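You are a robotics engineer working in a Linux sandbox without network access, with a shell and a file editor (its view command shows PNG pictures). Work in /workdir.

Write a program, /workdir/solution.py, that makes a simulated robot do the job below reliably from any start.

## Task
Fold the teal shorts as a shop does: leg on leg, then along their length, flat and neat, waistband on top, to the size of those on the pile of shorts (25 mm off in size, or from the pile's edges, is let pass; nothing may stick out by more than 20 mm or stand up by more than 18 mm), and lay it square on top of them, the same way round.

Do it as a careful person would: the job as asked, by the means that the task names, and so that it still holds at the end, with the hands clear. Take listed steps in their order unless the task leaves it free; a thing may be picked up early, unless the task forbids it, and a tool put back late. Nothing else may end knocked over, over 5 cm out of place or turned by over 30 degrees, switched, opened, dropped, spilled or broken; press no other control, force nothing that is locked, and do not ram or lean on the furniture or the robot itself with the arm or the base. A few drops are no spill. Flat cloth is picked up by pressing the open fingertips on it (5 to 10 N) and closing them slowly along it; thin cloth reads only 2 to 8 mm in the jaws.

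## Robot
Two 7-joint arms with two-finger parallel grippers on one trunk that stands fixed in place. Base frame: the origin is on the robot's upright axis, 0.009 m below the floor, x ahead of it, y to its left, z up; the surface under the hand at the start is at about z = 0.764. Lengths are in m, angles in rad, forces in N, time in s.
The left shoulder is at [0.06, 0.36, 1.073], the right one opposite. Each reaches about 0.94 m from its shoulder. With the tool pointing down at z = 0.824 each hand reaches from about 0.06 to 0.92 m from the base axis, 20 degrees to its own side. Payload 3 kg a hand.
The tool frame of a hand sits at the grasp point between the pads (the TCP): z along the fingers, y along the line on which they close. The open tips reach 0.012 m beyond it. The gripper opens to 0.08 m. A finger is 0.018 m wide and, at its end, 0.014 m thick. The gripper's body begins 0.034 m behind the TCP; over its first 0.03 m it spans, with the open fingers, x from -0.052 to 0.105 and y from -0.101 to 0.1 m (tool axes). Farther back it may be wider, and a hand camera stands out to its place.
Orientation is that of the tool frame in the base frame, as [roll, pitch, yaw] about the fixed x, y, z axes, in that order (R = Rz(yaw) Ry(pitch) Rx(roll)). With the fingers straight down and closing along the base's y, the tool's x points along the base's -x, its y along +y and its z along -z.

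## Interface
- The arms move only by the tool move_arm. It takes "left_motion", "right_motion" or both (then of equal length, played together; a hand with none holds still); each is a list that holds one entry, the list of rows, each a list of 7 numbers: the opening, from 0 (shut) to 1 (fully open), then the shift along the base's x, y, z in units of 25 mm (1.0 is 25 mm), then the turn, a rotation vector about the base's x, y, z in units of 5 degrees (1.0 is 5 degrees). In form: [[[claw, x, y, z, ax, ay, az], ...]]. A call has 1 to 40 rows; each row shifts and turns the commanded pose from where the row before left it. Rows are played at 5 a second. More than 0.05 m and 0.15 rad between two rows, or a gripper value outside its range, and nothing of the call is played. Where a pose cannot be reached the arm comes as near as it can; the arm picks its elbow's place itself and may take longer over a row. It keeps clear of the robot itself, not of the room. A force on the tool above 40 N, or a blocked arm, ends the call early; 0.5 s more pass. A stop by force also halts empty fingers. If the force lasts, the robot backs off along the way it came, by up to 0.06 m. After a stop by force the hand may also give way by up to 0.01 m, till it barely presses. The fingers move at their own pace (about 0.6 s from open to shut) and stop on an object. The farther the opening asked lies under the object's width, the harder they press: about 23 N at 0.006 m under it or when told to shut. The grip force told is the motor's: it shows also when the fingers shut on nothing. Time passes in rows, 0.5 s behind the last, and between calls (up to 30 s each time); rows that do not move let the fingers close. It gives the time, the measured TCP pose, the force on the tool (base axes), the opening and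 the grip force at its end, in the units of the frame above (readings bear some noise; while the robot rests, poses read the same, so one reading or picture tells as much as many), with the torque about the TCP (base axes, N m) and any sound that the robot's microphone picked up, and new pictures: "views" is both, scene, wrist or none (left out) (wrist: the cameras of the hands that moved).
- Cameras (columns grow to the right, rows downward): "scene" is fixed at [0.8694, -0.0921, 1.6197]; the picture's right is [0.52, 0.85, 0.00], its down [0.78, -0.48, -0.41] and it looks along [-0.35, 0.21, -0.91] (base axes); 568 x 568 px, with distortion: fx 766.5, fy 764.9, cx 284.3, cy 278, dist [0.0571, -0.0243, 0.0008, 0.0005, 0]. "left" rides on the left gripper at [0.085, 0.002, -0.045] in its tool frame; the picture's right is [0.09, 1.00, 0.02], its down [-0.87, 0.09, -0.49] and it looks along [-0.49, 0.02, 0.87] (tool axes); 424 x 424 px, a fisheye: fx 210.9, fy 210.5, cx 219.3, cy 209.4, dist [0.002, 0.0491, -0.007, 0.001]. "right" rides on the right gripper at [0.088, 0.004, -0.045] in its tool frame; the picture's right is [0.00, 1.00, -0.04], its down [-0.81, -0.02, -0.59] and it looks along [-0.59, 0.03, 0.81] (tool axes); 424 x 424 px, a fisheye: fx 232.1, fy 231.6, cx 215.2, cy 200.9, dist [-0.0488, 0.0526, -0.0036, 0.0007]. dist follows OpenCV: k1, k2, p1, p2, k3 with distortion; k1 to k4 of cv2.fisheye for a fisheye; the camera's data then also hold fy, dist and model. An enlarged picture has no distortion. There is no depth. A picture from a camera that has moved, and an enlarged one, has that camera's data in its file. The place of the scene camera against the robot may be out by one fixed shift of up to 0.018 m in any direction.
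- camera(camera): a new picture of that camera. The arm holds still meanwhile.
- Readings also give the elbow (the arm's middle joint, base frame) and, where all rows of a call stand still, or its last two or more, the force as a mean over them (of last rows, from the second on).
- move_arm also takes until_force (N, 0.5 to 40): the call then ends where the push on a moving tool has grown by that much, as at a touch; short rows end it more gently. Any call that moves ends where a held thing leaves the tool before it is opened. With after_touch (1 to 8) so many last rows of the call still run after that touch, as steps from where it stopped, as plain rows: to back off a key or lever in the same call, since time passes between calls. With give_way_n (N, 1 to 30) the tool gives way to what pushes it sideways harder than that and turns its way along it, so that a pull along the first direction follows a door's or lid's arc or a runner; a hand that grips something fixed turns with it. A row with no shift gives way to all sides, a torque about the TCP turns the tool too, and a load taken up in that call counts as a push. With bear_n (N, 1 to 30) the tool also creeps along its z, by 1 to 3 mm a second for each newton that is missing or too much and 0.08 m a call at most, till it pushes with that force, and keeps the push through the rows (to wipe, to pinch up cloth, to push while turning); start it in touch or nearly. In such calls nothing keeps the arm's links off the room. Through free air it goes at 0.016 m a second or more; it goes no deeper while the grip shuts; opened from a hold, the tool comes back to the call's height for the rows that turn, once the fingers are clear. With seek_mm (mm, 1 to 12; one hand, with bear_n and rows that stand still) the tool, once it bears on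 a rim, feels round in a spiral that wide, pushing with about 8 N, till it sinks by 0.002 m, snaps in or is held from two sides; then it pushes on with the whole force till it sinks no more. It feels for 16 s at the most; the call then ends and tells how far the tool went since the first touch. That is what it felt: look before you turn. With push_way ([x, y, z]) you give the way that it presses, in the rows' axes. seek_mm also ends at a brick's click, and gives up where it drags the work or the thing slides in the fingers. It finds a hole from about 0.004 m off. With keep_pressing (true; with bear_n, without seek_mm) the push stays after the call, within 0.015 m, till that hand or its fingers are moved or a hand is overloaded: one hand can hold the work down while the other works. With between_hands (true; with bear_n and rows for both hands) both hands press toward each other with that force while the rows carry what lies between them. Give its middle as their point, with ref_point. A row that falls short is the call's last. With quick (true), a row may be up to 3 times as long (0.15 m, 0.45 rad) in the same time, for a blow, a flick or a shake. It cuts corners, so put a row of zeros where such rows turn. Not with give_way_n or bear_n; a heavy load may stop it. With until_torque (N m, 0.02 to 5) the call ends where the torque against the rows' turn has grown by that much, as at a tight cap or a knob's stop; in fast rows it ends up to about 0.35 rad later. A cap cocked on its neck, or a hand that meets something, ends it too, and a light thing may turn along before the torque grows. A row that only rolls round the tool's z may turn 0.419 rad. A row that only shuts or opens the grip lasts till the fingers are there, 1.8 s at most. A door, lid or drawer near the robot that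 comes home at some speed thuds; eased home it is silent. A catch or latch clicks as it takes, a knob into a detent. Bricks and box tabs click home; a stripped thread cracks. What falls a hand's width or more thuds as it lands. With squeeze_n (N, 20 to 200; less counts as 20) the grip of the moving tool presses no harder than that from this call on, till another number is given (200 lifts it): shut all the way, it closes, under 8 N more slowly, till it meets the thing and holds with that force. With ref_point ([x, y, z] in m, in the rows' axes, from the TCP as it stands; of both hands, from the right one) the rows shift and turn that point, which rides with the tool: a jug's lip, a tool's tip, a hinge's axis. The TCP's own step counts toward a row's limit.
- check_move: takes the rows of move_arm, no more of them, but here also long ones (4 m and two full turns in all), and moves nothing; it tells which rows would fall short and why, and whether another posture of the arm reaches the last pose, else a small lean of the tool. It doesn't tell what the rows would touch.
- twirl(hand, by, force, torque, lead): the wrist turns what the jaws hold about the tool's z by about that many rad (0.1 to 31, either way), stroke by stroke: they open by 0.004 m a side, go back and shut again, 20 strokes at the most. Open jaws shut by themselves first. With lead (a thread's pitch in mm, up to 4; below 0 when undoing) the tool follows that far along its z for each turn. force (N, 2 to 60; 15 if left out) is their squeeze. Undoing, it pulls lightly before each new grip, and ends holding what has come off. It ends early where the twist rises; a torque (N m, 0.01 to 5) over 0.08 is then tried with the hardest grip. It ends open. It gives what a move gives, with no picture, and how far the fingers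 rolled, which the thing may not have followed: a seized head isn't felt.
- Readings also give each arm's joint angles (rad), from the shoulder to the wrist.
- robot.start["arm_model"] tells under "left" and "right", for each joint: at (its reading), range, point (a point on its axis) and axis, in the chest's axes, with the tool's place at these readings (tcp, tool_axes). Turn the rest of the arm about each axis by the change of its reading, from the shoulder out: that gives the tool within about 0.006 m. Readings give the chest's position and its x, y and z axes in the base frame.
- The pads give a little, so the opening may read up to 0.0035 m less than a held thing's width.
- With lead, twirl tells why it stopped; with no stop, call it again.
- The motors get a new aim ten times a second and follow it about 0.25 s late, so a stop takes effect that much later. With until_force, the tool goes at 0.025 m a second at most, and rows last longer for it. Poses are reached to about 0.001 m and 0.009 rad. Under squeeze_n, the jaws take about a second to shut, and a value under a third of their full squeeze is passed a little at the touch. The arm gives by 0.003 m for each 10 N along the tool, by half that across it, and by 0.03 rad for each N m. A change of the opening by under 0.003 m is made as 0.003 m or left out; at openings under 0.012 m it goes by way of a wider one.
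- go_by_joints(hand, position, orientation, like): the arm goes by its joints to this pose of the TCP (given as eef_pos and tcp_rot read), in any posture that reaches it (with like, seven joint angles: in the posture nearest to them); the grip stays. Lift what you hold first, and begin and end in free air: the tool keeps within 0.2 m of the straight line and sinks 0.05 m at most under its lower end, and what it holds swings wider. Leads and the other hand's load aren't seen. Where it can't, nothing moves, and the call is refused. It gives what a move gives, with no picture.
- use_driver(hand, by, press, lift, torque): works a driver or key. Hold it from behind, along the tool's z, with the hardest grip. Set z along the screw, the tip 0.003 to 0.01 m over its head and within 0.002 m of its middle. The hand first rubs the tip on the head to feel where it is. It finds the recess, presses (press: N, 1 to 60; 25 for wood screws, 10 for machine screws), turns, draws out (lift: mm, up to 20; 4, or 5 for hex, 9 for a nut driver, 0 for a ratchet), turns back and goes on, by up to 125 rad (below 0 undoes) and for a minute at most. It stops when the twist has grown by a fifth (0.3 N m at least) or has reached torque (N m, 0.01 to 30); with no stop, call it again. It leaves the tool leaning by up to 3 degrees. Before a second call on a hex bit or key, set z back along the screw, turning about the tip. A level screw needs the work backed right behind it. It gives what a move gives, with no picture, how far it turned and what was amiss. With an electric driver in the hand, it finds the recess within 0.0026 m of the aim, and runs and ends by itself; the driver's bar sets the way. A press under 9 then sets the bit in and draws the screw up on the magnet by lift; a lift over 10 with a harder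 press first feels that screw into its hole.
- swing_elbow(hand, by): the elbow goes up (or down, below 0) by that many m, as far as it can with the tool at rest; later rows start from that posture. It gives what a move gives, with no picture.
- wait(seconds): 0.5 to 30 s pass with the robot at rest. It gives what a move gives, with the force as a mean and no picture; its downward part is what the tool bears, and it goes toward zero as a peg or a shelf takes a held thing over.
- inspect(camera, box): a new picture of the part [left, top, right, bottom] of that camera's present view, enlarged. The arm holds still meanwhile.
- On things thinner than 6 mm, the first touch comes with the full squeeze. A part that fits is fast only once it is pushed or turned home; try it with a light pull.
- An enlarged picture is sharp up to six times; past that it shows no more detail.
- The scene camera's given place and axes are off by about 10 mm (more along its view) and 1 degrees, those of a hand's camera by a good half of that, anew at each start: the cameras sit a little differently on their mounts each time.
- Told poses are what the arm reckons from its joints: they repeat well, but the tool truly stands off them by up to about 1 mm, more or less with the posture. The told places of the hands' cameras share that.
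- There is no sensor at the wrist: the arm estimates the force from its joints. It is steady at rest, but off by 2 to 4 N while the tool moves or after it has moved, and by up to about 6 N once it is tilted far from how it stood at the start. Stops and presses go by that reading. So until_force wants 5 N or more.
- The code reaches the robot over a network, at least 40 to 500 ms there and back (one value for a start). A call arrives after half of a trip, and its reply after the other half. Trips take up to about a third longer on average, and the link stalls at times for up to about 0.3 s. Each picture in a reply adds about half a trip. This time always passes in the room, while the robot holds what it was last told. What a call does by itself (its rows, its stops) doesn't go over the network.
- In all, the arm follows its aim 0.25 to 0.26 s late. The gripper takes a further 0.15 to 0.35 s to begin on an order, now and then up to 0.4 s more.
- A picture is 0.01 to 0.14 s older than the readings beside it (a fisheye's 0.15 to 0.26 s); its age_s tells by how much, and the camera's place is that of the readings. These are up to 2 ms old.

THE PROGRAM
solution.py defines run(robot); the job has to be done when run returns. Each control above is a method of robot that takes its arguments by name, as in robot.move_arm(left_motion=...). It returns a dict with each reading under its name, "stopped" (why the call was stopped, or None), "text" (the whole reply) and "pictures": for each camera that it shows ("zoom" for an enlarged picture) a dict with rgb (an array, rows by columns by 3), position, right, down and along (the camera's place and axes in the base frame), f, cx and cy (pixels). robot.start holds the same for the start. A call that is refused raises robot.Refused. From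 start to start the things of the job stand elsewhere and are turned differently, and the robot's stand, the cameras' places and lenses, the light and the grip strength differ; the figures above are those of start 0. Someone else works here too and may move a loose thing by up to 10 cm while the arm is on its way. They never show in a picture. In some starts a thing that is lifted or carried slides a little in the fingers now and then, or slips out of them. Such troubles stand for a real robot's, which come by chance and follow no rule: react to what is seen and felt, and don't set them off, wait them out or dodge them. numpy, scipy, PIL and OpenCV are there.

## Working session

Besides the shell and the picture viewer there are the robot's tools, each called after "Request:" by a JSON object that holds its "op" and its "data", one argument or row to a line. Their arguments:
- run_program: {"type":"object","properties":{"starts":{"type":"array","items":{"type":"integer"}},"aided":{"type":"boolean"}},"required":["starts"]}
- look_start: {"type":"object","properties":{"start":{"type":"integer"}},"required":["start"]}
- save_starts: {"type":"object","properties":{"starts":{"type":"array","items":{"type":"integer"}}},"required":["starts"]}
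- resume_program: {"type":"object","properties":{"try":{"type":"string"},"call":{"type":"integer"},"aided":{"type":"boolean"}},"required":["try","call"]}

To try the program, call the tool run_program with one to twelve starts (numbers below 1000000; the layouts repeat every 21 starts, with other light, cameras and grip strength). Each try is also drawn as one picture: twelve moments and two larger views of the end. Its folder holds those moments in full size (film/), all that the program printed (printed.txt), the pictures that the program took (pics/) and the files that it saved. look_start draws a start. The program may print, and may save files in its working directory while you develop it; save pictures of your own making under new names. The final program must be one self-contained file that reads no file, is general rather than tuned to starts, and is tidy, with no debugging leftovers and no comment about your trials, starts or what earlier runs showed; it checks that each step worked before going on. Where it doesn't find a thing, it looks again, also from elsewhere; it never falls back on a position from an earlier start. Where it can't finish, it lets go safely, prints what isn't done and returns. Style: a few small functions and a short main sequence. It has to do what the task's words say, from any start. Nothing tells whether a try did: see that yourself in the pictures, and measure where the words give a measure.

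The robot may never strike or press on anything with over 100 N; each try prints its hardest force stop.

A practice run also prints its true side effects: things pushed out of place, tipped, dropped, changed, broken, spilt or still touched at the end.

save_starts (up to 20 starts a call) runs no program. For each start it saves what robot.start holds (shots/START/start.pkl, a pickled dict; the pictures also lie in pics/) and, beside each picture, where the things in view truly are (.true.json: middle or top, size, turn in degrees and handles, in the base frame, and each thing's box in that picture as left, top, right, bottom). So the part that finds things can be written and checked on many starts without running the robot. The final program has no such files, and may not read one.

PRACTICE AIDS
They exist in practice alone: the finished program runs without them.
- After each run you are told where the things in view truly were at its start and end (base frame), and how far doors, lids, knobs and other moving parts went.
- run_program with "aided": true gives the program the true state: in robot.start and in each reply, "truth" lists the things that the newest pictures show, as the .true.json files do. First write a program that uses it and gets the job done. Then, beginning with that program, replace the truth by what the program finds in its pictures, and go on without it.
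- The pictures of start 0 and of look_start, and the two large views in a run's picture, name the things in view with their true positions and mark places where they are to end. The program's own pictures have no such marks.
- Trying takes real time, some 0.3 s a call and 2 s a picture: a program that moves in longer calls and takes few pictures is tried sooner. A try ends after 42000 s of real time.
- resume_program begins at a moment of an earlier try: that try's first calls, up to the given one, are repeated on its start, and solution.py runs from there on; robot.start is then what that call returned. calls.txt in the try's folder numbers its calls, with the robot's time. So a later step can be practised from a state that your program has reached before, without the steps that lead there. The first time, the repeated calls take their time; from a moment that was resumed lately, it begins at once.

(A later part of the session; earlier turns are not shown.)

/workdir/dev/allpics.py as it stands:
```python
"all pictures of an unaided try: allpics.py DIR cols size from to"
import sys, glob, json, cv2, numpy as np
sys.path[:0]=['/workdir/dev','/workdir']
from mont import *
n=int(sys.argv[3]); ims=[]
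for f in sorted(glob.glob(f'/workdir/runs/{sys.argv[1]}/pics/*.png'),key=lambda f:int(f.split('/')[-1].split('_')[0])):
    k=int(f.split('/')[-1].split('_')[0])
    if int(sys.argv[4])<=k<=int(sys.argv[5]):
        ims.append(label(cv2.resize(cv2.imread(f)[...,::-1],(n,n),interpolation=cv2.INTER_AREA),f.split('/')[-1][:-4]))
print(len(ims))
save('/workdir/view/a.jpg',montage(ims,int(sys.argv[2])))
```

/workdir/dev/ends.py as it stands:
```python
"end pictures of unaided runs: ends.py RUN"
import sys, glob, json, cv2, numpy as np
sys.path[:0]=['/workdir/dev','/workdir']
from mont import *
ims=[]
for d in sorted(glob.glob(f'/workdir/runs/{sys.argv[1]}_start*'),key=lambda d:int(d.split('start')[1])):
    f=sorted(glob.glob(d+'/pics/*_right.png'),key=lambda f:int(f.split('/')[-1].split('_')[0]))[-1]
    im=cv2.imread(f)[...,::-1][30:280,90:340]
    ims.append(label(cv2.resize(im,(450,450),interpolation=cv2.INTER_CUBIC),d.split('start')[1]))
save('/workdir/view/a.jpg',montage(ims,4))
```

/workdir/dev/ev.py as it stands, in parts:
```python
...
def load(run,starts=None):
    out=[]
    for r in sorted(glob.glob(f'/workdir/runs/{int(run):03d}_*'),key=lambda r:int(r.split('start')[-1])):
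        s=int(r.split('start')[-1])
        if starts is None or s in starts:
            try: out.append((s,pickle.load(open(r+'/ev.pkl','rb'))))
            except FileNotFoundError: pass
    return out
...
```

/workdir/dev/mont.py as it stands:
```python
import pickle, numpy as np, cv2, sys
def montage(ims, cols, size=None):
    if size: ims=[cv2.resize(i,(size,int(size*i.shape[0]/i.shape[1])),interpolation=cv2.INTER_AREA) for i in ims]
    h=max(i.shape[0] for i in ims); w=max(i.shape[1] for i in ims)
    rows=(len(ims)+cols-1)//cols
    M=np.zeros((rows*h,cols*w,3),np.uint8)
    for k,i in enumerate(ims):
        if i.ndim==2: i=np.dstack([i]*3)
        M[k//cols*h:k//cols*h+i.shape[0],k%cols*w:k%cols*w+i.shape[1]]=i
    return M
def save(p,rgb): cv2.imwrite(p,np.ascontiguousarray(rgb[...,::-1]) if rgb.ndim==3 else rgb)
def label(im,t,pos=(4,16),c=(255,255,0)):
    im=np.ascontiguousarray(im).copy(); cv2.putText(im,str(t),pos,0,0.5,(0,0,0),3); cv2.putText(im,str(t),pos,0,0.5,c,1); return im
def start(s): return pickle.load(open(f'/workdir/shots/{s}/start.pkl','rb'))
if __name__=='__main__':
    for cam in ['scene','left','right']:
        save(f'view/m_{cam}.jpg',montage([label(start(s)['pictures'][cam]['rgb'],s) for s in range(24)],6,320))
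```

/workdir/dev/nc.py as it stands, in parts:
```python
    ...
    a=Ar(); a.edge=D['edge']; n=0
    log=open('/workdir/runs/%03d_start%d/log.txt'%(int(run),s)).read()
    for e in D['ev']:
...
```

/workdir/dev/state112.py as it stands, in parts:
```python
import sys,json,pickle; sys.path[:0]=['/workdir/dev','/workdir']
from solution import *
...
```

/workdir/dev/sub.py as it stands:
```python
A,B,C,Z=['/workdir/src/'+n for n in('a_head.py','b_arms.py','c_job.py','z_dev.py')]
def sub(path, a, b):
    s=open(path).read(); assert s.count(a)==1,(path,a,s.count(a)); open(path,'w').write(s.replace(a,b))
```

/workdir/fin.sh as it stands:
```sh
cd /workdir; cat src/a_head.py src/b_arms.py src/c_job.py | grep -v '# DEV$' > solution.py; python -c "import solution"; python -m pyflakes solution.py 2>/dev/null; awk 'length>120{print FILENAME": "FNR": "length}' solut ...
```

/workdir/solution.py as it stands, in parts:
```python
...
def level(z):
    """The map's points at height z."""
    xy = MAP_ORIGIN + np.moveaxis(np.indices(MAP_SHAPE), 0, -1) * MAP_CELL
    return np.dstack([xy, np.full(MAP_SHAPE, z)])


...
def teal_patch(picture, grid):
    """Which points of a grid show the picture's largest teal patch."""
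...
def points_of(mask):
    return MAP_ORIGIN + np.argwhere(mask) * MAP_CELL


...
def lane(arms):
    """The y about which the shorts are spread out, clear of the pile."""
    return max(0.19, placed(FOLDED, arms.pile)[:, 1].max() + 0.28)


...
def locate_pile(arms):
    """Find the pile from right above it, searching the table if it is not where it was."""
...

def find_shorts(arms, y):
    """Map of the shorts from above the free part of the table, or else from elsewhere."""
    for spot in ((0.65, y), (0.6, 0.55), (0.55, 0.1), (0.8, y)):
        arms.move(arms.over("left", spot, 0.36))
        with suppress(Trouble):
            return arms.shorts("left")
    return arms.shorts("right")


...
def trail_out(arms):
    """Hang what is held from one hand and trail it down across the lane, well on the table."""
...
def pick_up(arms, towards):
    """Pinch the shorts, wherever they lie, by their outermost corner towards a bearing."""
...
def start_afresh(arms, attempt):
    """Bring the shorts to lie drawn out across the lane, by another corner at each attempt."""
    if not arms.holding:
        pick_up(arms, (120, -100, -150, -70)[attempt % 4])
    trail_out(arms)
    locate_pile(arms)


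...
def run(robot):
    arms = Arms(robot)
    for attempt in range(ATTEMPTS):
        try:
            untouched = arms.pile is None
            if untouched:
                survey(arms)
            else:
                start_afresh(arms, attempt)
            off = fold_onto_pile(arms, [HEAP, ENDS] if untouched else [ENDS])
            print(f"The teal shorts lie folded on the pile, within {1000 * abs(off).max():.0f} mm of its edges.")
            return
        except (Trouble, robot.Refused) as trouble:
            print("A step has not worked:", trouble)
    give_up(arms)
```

View /workdir/view/a.jpg

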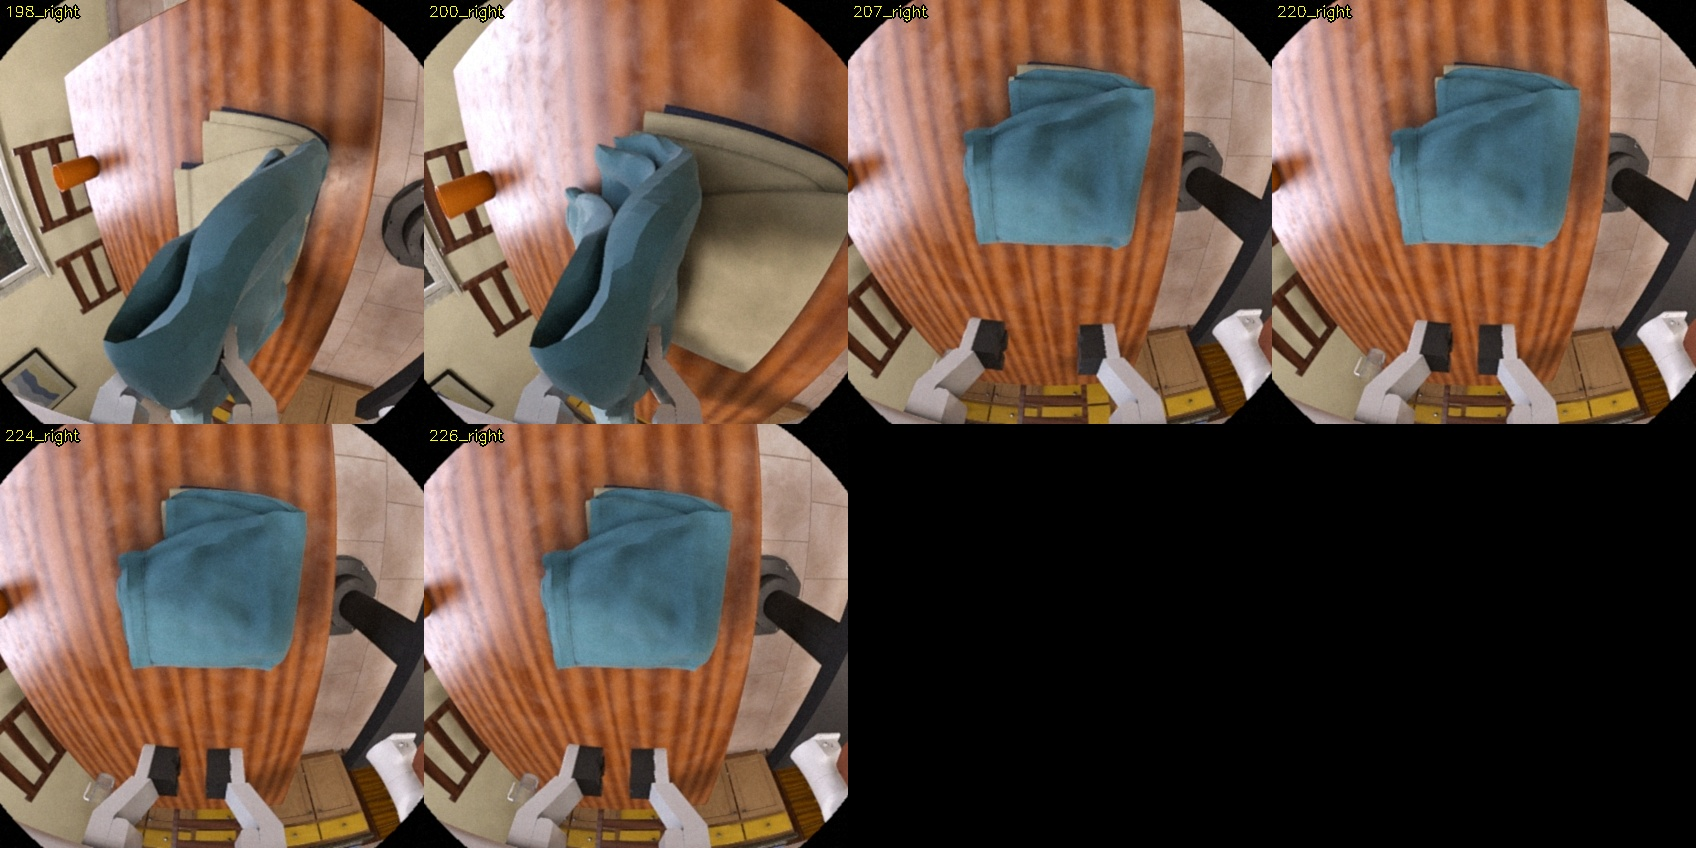

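```bash
cd /workdir && python - <<'E'
import sys,json,pickle,glob; sys.path[:0]=['/workdir/dev','/workdir']
from solution import *
def pic(f):
    p={k:(np.array(v) if isinstance(v,list) else v) for k,v in json.load(open(f+'.json')).items()}; p['rgb']=cv2.imread(f+'.png')[...,::-1]; return p
for n in (205,385,259,434,538,620):
    c=points_of(teal_patch(pic(f'runs/075_start112/pics/{n}_left'),level(0.765)))
    print(n,np.ptp(c,axis=0).round(3),c.min(0).round(2),c.max(0).round(2))
for d in sorted(glob.glob('/workdir/runs/07[2-4]_*')):
    try: D=pickle.load(open(d+'/ev.pkl','rb'))
    except Exception: continue
    P=[e for e in D['ev'] if e[0]=='pic']
    log=open(d+'/log.txt').read().split('\n')
    for a,b in zip(P,P[1:]):
        if 'start_afresh/locate_pile' in a[2] and 'find_shorts' in b[2]:
            c=points_of(teal_patch(b[4],level(D['table']+0.01)))
            i=[k for k,l in enumerate(log) if l.startswith(f'#{b[1]-1} ')][0]
            print(d[-12:],np.ptp(c,axis=0).round(2),[l.replace('A step has not worked: ','!')[:34] for l in log[i:] if l.startswith(('span','A step','too far'))][:4])
E
```

```text
205 [0.198 0.318] [0.54 0.09] [0.74 0.41]
385 [0.219 0.339] [0.53 0.07] [0.75 0.41]
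259 [0.21 0.51] [ 0.54 -0.07] [0.75 0.44]
434 [0.213 0.471] [ 0.52 -0.05] [0.74 0.42]
538 [0.252 0.474] [ 0.5  -0.09] [0.75 0.38]
620 [0.168 0.453] [ 0.55 -0.05] [0.72 0.4 ]
/072_start45 [0.21 0.32] ['!the shorts lie out of reach']
/072_start45 [0.2  0.42] []
/072_start51 [0.31 0.5 ] ['span 0.441', 'span 0.366']
/072_start53 [0.22 0.37] ['!the shorts lie out of reach', '!the shorts lie out of reach']
/072_start53 [0.22 0.47] ['!the shorts lie out of reach']
/073_start69 [0.39 0.5 ] ['span 0.527', 'span 0.338', 'too far 0.014']
074_start101 [0.31 0.37] ['!the shorts lie out of reach', '!the shorts lie out of reach', '!the shorts lie out of reach', '!a corner could not be pinched']
074_start101 [0.31 0.39] ['!the shorts lie out of reach', '!the shorts lie out of reach', '!a corner could not be pinched', '!the shorts lie out of reach']
074_start101 [0.24 0.39] ['!the shorts lie out of reach', '!a corner could not be pinched', '!the shorts lie out of reach']
074_start101 [0.24 0.42] ['!a corner could not be pinched', '!the shorts lie out of reach']
074_start101 [0.25 0.45] ['!the shorts lie out of reach']
074_start101 [0.27 0.49] []
074_start102 [0.24 0.34] []
/074_start58 [0.28 0.36] []
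/074_start83 [0.25 0.34] []
/074_start86 [0.22 0.52] ['span 0.52', 'span 0.349', 'too far 0.041']
/074_start86 [0.22 0.35] []
/074_start88 [0.29 0.49] ['span 0.353']
/074_start92 [0.27 0.34] []
/074_start93 [0.2  0.34] []
/074_start96 [0.27 0.35] []
/074_start98 [0.32 0.37] []
```

```bash
cd /workdir && PYTHONPATH=dev python - <<'E'
from sub import *
sub(C,'''    """Bring the shorts to lie drawn out across the lane, by another corner at each attempt."""
    if not arms.holding:
        pick_up(arms, (120, -100, -150, -70)[attempt % 4])
    trail_out(arms)
    locate_pile(arms)
''','''    """Bring the shorts to lie drawn out across the lane, by another corner each time."""
    for towards in np.roll([120, -100, -150, -70], -attempt):
        if not arms.holding:
            pick_up(arms, towards)
        trail_out(arms)
        if np.ptp(points_of(find_shorts(arms, lane(arms)))[:, 1]) > 0.4:
            break
    locate_pile(arms)
''')
E
sh fin.sh; diff solution.py src_075/solution.py
```

```text
933 solution.py
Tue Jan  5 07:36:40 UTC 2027
647,653c647,650
<     """Bring the shorts to lie drawn out across the lane, by another corner each time."""
<     for towards in np.roll([120, -100, -150, -70], -attempt):
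<         if not arms.holding:
<             pick_up(arms, towards)
<         trail_out(arms)
<         if np.ptp(points_of(find_shorts(arms, lane(arms)))[:, 1]) > 0.4:
<             break
---
>     """Bring the shorts to lie drawn out across the lane, by another corner at each attempt."""
>     if not arms.holding:
>         pick_up(arms, (120, -100, -150, -70)[attempt % 4])
>     trail_out(arms)
828c825
<     if not arms.pinch(poses, 0.97, -heading(pose[2]), base=-0.0023) or arms.width("right") < BOTH_LEGS:
---
>     if not arms.pinch(poses, 0.97, -heading(pose[2]), base=-0.0023) or min(map(arms.width, HANDS)) < BOTH_LEGS:
853c850
<     if arms.width("right") < BOTH_LEGS:
---
>     if min(map(arms.width, HANDS)) < BOTH_LEGS:
```

Request:
{"op": "run_program", "data": {
  "starts": [117,118,119,120,121,122,123,124,125,126,127,133]
}}

```text
start 117: the program ran to its end; ended at 1112 s after 502 calls; force stops 0; side effects: none; picture: runs/078_start117/film.png
truly, at the start (base frame, m): teal shorts middle [0.661, 0.285, 0.785], its own corners (two of the hem, then the upper outer ends) [[0.61, 0.321, 0.754], [0.637, 0.213, 0.754], [0.615, 0.194, 0.778], [0.567, 0.321, 0.757]], the middle of its top edge [0.658, 0.199, 0.798], 19% lying open; folded beige shorts middle [0.646, -0.132, 0.776]; folded blue shorts middle [0.642, -0.139, 0.76]
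truly, at the end (base frame, m): teal shorts middle [0.625, -0.123, 0.792], its own corners (two of the hem, then the upper outer ends) [[0.727, -0.235, 0.796], [0.715, -0.284, 0.787], [0.769, -0.141, 0.783], [0.739, -0.132, 0.785]], the middle of its top edge [0.729, 0.029, 0.791], 30% lying open; folded beige shorts middle [0.646, -0.132, 0.775]; folded blue shorts middle [0.642, -0.139, 0.76]
A step has not worked: the shorts have not unfurled
A step has not worked: the shorts lie out of reach
A step has not worked: too much of the shorts hangs over the edge
A step has not worked: the shorts lie out of reach
The teal shorts lie folded on the pile, within 14 mm of its edges.

start 118: the program ran to its end; ended at 961 s after 421 calls; force stops 0; side effects: none; picture: runs/078_start118/film.png
truly, at the start (base frame, m): teal shorts middle [0.708, 0.164, 0.794], its own corners (two of the hem, then the upper outer ends) [[0.66, 0.205, 0.763], [0.677, 0.095, 0.763], [0.654, 0.078, 0.787], [0.618, 0.209, 0.766]], the middle of its top edge [0.697, 0.079, 0.807], 19% lying open; folded beige shorts middle [0.678, -0.238, 0.785]; folded blue shorts middle [0.673, -0.244, 0.77]
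truly, at the end (base frame, m): teal shorts middle [0.667, -0.22, 0.801], its own corners (two of the hem, then the upper outer ends) [[0.733, -0.372, 0.793], [0.686, -0.356, 0.787], [0.827, -0.261, 0.807], [0.796, -0.235, 0.799]], the middle of its top edge [0.757, -0.168, 0.804], 29% lying open; folded beige shorts middle [0.678, -0.238, 0.783]; folded blue shorts middle [0.673, -0.244, 0.769]
A step has not worked: it found no way there; nothing moved
A step has not worked: the shorts have not unfurled
A step has not worked: the cloth slipped out of the fingers
The teal shorts lie folded on the pile, within 13 mm of its edges.

start 119: the program ran to its end; ended at 459 s after 178 calls; force stops 0; side effects: none; picture: runs/078_start119/film.png
truly, at the start (base frame, m): teal shorts middle [0.682, 0.3, 0.784], its own corners (two of the hem, then the upper outer ends) [[0.631, 0.335, 0.753], [0.659, 0.227, 0.753], [0.638, 0.209, 0.778], [0.588, 0.335, 0.757]], the middle of its top edge [0.68, 0.214, 0.798], 19% lying open; folded beige shorts middle [0.706, -0.125, 0.775]; folded blue shorts middle [0.701, -0.131, 0.76]
truly, at the end (base frame, m): teal shorts middle [0.692, -0.116, 0.791], its own corners (two of the hem, then the upper outer ends) [[0.777, -0.271, 0.785], [0.803, -0.255, 0.786], [0.831, -0.14, 0.787], [0.833, -0.161, 0.79]], the middle of its top edge [0.817, 0.02, 0.793], 31% lying open; folded beige shorts middle [0.706, -0.123, 0.774]; folded blue shorts middle [0.701, -0.131, 0.759]
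The teal shorts lie folded on the pile, within 7 mm of its edges.

start 120: the program ran to its end; ended at 462 s after 178 calls; force stops 0; side effects: none; picture: runs/078_start120/film.png
truly, at the start (base frame, m): teal shorts middle [0.735, 0.173, 0.785], its own corners (two of the hem, then the upper outer ends) [[0.682, 0.207, 0.754], [0.714, 0.1, 0.754], [0.693, 0.081, 0.779], [0.639, 0.205, 0.758]], the middle of its top edge [0.736, 0.087, 0.799], 19% lying open; folded beige shorts middle [0.762, -0.229, 0.776]; folded blue shorts middle [0.758, -0.236, 0.761]
truly, at the end (base frame, m): teal shorts middle [0.749, -0.228, 0.792], its own corners (two of the hem, then the upper outer ends) [[0.833, -0.37, 0.789], [0.854, -0.355, 0.796], [0.906, -0.234, 0.787], [0.899, -0.266, 0.789]], the middle of its top edge [0.877, -0.088, 0.798], 31% lying open; folded beige shorts middle [0.761, -0.229, 0.775]; folded blue shorts middle [0.758, -0.236, 0.76]
The teal shorts lie folded on the pile, within 9 mm of its edges.

start 121: the program ran to its end; ended at 458 s after 183 calls; force stops 0; side effects: none; picture: runs/078_start121/film.png
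truly, at the start (base frame, m): teal shorts middle [0.738, 0.159, 0.779], its own corners (two of the hem, then the upper outer ends) [[0.689, 0.199, 0.748], [0.71, 0.089, 0.748], [0.687, 0.072, 0.773], [0.646, 0.201, 0.752]], the middle of its top edge [0.73, 0.074, 0.792], 19% lying open; folded beige shorts middle [0.726, -0.261, 0.77]; folded blue shorts middle [0.722, -0.268, 0.755]
truly, at the end (base frame, m): teal shorts middle [0.715, -0.251, 0.784], its own corners (two of the hem, then the upper outer ends) [[0.797, -0.377, 0.773], [0.81, -0.396, 0.781], [0.877, -0.274, 0.776], [0.869, -0.287, 0.784]], the middle of its top edge [0.848, -0.105, 0.78], 31% lying open; folded beige shorts middle [0.724, -0.262, 0.768]; folded blue shorts middle [0.722, -0.268, 0.754]
The teal shorts lie folded on the pile, within 10 mm of its edges.

start 122: the program ran to its end; ended at 414 s after 178 calls; force stops 0; side effects: none; picture: runs/078_start122/film.png
truly, at the start (base frame, m): teal shorts middle [0.727, 0.288, 0.784], its own corners (two of the hem, then the upper outer ends) [[0.674, 0.322, 0.753], [0.706, 0.215, 0.753], [0.685, 0.196, 0.778], [0.631, 0.32, 0.757]], the middle of its top edge [0.728, 0.202, 0.797], 19% lying open; folded beige shorts middle [0.738, -0.134, 0.775]; folded blue shorts middle [0.733, -0.14, 0.76]
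truly, at the end (base frame, m): teal shorts middle [0.728, -0.132, 0.791], its own corners (two of the hem, then the upper outer ends) [[0.822, -0.255, 0.783], [0.825, -0.293, 0.791], [0.89, -0.163, 0.791], [0.865, -0.166, 0.801]], the middle of its top edge [0.85, 0.022, 0.791], 31% lying open; folded beige shorts middle [0.737, -0.134, 0.774]; folded blue shorts middle [0.734, -0.14, 0.759]
The teal shorts lie folded on the pile, within 12 mm of its edges.

start 123: the program ran to its end; ended at 463 s after 182 calls; force stops 0; side effects: none; picture: runs/078_start123/film.png
truly, at the start (base frame, m): teal shorts middle [0.738, 0.183, 0.781], its own corners (two of the hem, then the upper outer ends) [[0.692, 0.226, 0.75], [0.705, 0.115, 0.75], [0.681, 0.1, 0.774], [0.65, 0.232, 0.753]], the middle of its top edge [0.724, 0.098, 0.794], 19% lying open; folded beige shorts middle [0.682, -0.231, 0.772]; folded blue shorts middle [0.677, -0.237, 0.756]
truly, at the end (base frame, m): teal shorts middle [0.676, -0.215, 0.788], its own corners (two of the hem, then the upper outer ends) [[0.725, -0.384, 0.779], [0.75, -0.369, 0.786], [0.831, -0.251, 0.786], [0.819, -0.261, 0.794]], the middle of its top edge [0.815, -0.079, 0.79], 32% lying open; folded beige shorts middle [0.68, -0.232, 0.77]; folded blue shorts middle [0.676, -0.237, 0.756]
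A step has not worked: the cloth slipped out of the fingers
The teal shorts lie folded on the pile, within 16 mm of its edges.

start 124: the program ran to its end; ended at 428 s after 178 calls; force stops 0; side effects: none; picture: runs/078_start124/film.png
truly, at the start (base frame, m): teal shorts middle [0.718, 0.178, 0.777], its own corners (two of the hem, then the upper outer ends) [[0.667, 0.214, 0.746], [0.695, 0.106, 0.746], [0.674, 0.087, 0.771], [0.624, 0.214, 0.75]], the middle of its top edge [0.716, 0.092, 0.79], 19% lying open; folded beige shorts middle [0.739, -0.234, 0.768]; folded blue shorts middle [0.735, -0.24, 0.753]
truly, at the end (base frame, m): teal shorts middle [0.73, -0.229, 0.784], its own corners (two of the hem, then the upper outer ends) [[0.826, -0.356, 0.777], [0.852, -0.352, 0.783], [0.884, -0.251, 0.781], [0.861, -0.26, 0.787]], the middle of its top edge [0.844, -0.081, 0.78], 30% lying open; folded beige shorts middle [0.738, -0.234, 0.767]; folded blue shorts middle [0.735, -0.24, 0.752]
The teal shorts lie folded on the pile, within 6 mm of its edges.

start 125: the program ran to its end; ended at 418 s after 178 calls; force stops 0; side effects: none; picture: runs/078_start125/film.png
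truly, at the start (base frame, m): teal shorts middle [0.733, 0.234, 0.788], its own corners (two of the hem, then the upper outer ends) [[0.682, 0.27, 0.757], [0.709, 0.162, 0.757], [0.687, 0.144, 0.781], [0.639, 0.271, 0.76]], the middle of its top edge [0.73, 0.148, 0.801], 19% lying open; folded beige shorts middle [0.747, -0.193, 0.779]; folded blue shorts middle [0.743, -0.2, 0.763]
truly, at the end (base frame, m): teal shorts middle [0.74, -0.183, 0.794], its own corners (two of the hem, then the upper outer ends) [[0.822, -0.314, 0.788], [0.839, -0.299, 0.795], [0.902, -0.201, 0.79], [0.892, -0.216, 0.794]], the middle of its top edge [0.871, -0.047, 0.805], 32% lying open; folded beige shorts middle [0.746, -0.193, 0.777]; folded blue shorts middle [0.743, -0.2, 0.763]
The teal shorts lie folded on the pile, within 10 mm of its edges.

start 126: the program ran to its end; ended at 711 s after 329 calls; force stops 0; side effects: none; picture: runs/078_start126/film.png
truly, at the start (base frame, m): teal shorts middle [0.714, 0.171, 0.796], its own corners (two of the hem, then the upper outer ends) [[0.661, 0.204, 0.765], [0.694, 0.098, 0.765], [0.673, 0.078, 0.789], [0.618, 0.202, 0.768]], the middle of its top edge [0.716, 0.085, 0.809], 19% lying open; folded beige shorts middle [0.74, -0.243, 0.787]; folded blue shorts middle [0.736, -0.25, 0.771]
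truly, at the end (base frame, m): teal shorts middle [0.731, -0.235, 0.801], its own corners (two of the hem, then the upper outer ends) [[0.801, -0.346, 0.79], [0.837, -0.381, 0.79], [0.878, -0.257, 0.794], [0.865, -0.277, 0.798]], the middle of its top edge [0.859, -0.097, 0.806], 30% lying open; folded beige shorts middle [0.739, -0.244, 0.785]; folded blue shorts middle [0.736, -0.25, 0.771]
A step has not worked: both legs could not be pinched up together
The teal shorts lie folded on the pile, within 12 mm of its edges.

start 127: the program ran to its end; ended at 406 s after 176 calls; force stops 0; side effects: none; picture: runs/078_start127/film.png
truly, at the start (base frame, m): teal shorts middle [0.695, 0.125, 0.778], its own corners (two of the hem, then the upper outer ends) [[0.644, 0.16, 0.747], [0.673, 0.052, 0.747], [0.651, 0.033, 0.772], [0.601, 0.159, 0.751]], the middle of its top edge [0.694, 0.039, 0.791], 19% lying open; folded beige shorts middle [0.712, -0.297, 0.769]; folded blue shorts middle [0.708, -0.304, 0.754]
truly, at the end (base frame, m): teal shorts middle [0.697, -0.3, 0.784], its own corners (two of the hem, then the upper outer ends) [[0.788, -0.421, 0.777], [0.82, -0.434, 0.785], [0.848, -0.302, 0.781], [0.849, -0.316, 0.789]], the middle of its top edge [0.793, -0.137, 0.783], 30% lying open; folded beige shorts middle [0.71, -0.296, 0.768]; folded blue shorts middle [0.708, -0.304, 0.753]
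The teal shorts lie folded on the pile, within 11 mm of its edges.

start 133: the program ran to its end; ended at 409 s after 178 calls; force stops 0; side effects: none; picture: runs/078_start133/film.png
truly, at the start (base frame, m): teal shorts middle [0.697, 0.209, 0.785], its own corners (two of the hem, then the upper outer ends) [[0.644, 0.243, 0.754], [0.677, 0.136, 0.754], [0.657, 0.117, 0.778], [0.601, 0.24, 0.757]], the middle of its top edge [0.699, 0.123, 0.798], 19% lying open; folded beige shorts middle [0.726, -0.21, 0.776]; folded blue shorts middle [0.722, -0.216, 0.761]
truly, at the end (base frame, m): teal shorts middle [0.717, -0.203, 0.791], its own corners (two of the hem, then the upper outer ends) [[0.793, -0.338, 0.788], [0.81, -0.333, 0.788], [0.869, -0.238, 0.785], [0.852, -0.251, 0.792]], the middle of its top edge [0.846, -0.071, 0.79], 31% lying open; folded beige shorts middle [0.726, -0.21, 0.775]; folded blue shorts middle [0.722, -0.216, 0.76]
The teal shorts lie folded on the pile, within 7 mm of its edges.
```

```bash
cd /workdir; mkdir -p src_078 && cp src/*.py solution.py src_078/; sed -i 's/\[30:280,90:340\]/[10:280,80:350]/' dev/ends.py; python dev/ends.py 078
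```

```text
(no output)
```

View /workdir/view/a.jpg

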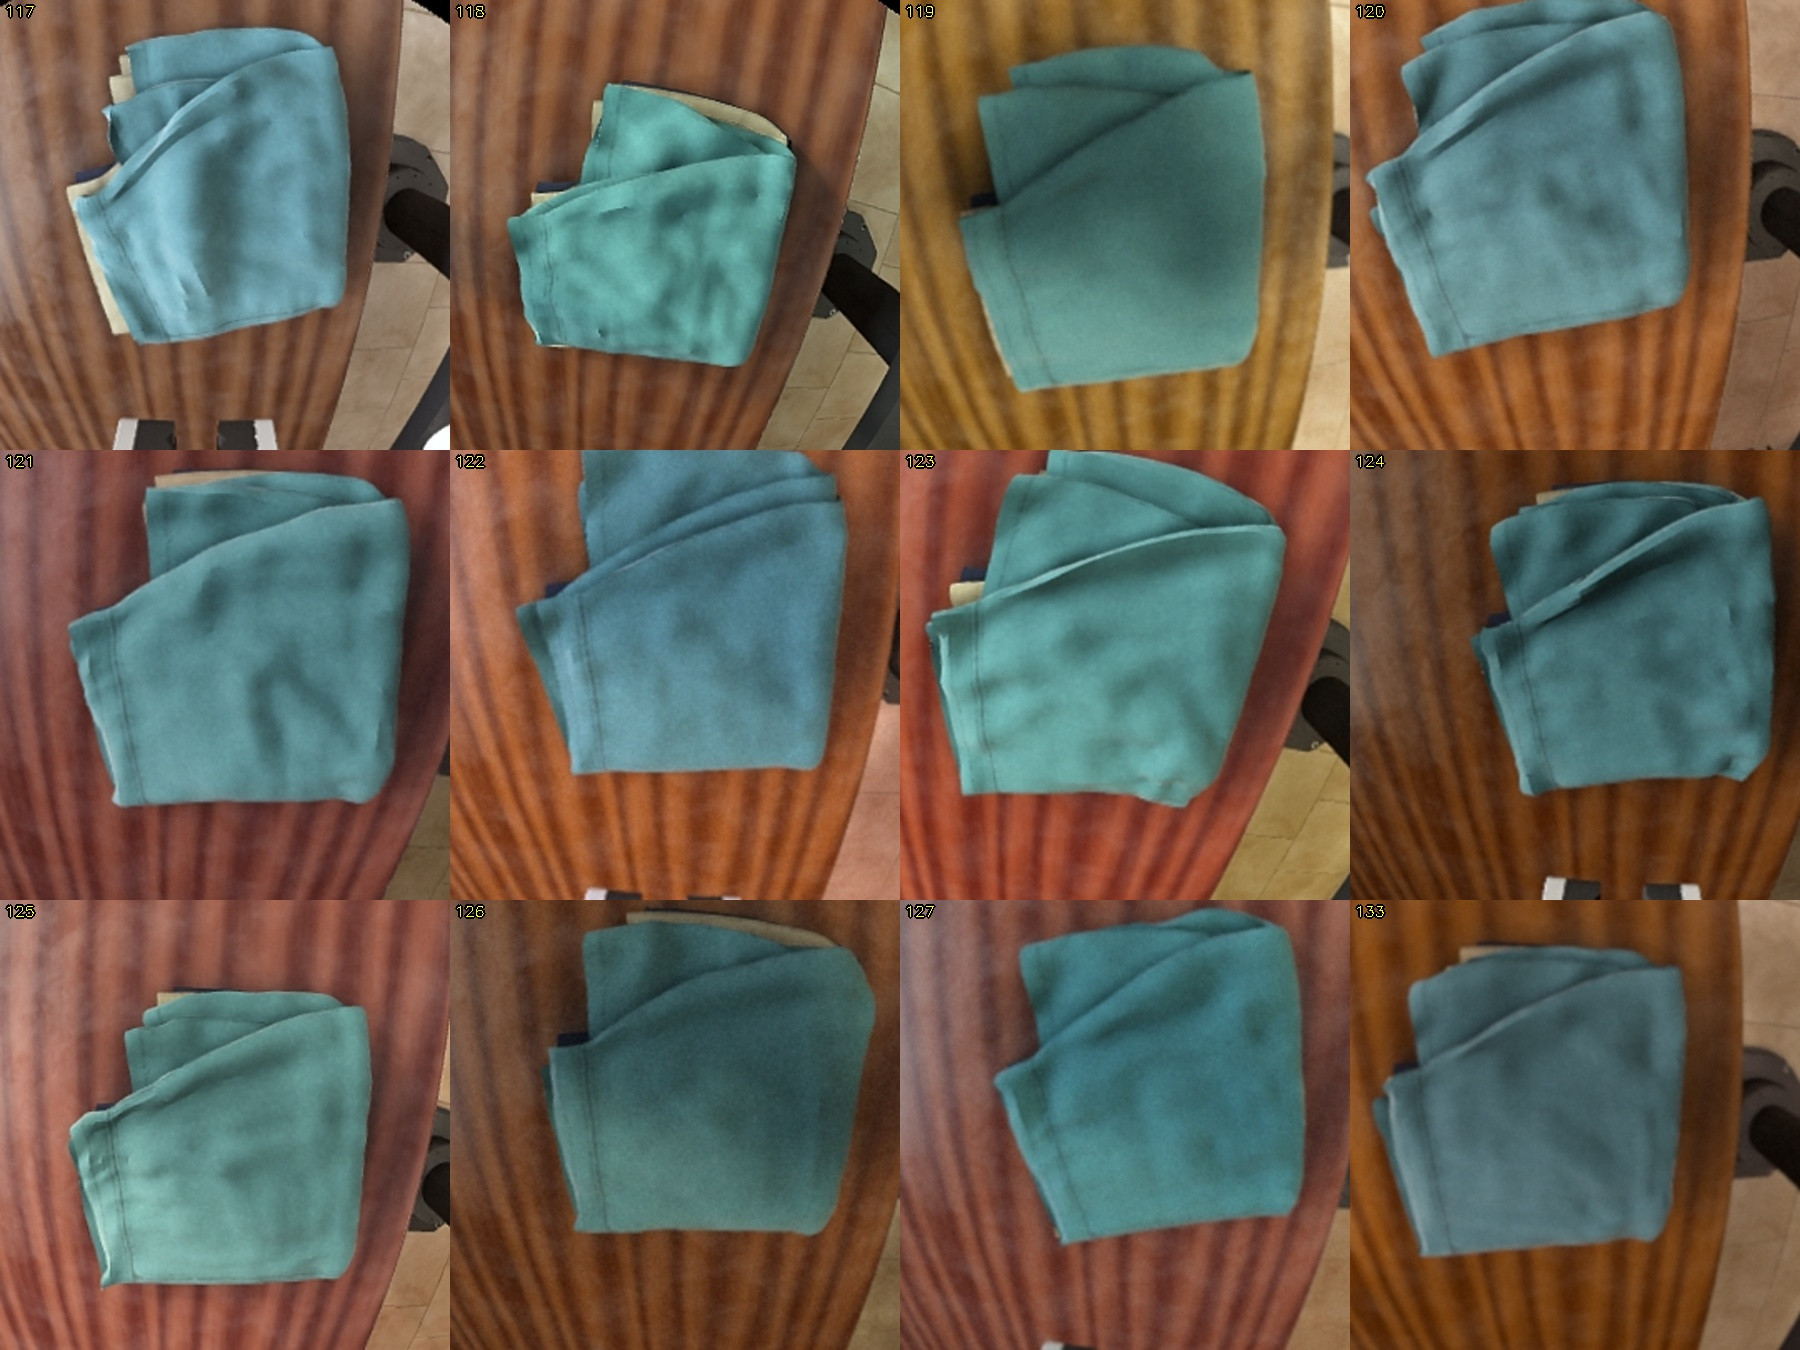

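```bash
cd /workdir && python dev/allpics.py 078_start118 10 190 30 2000; cp view/a.jpg view/b.jpg; python dev/allpics.py 078_start117 10 190 30 2000
```

```text
65
87
```

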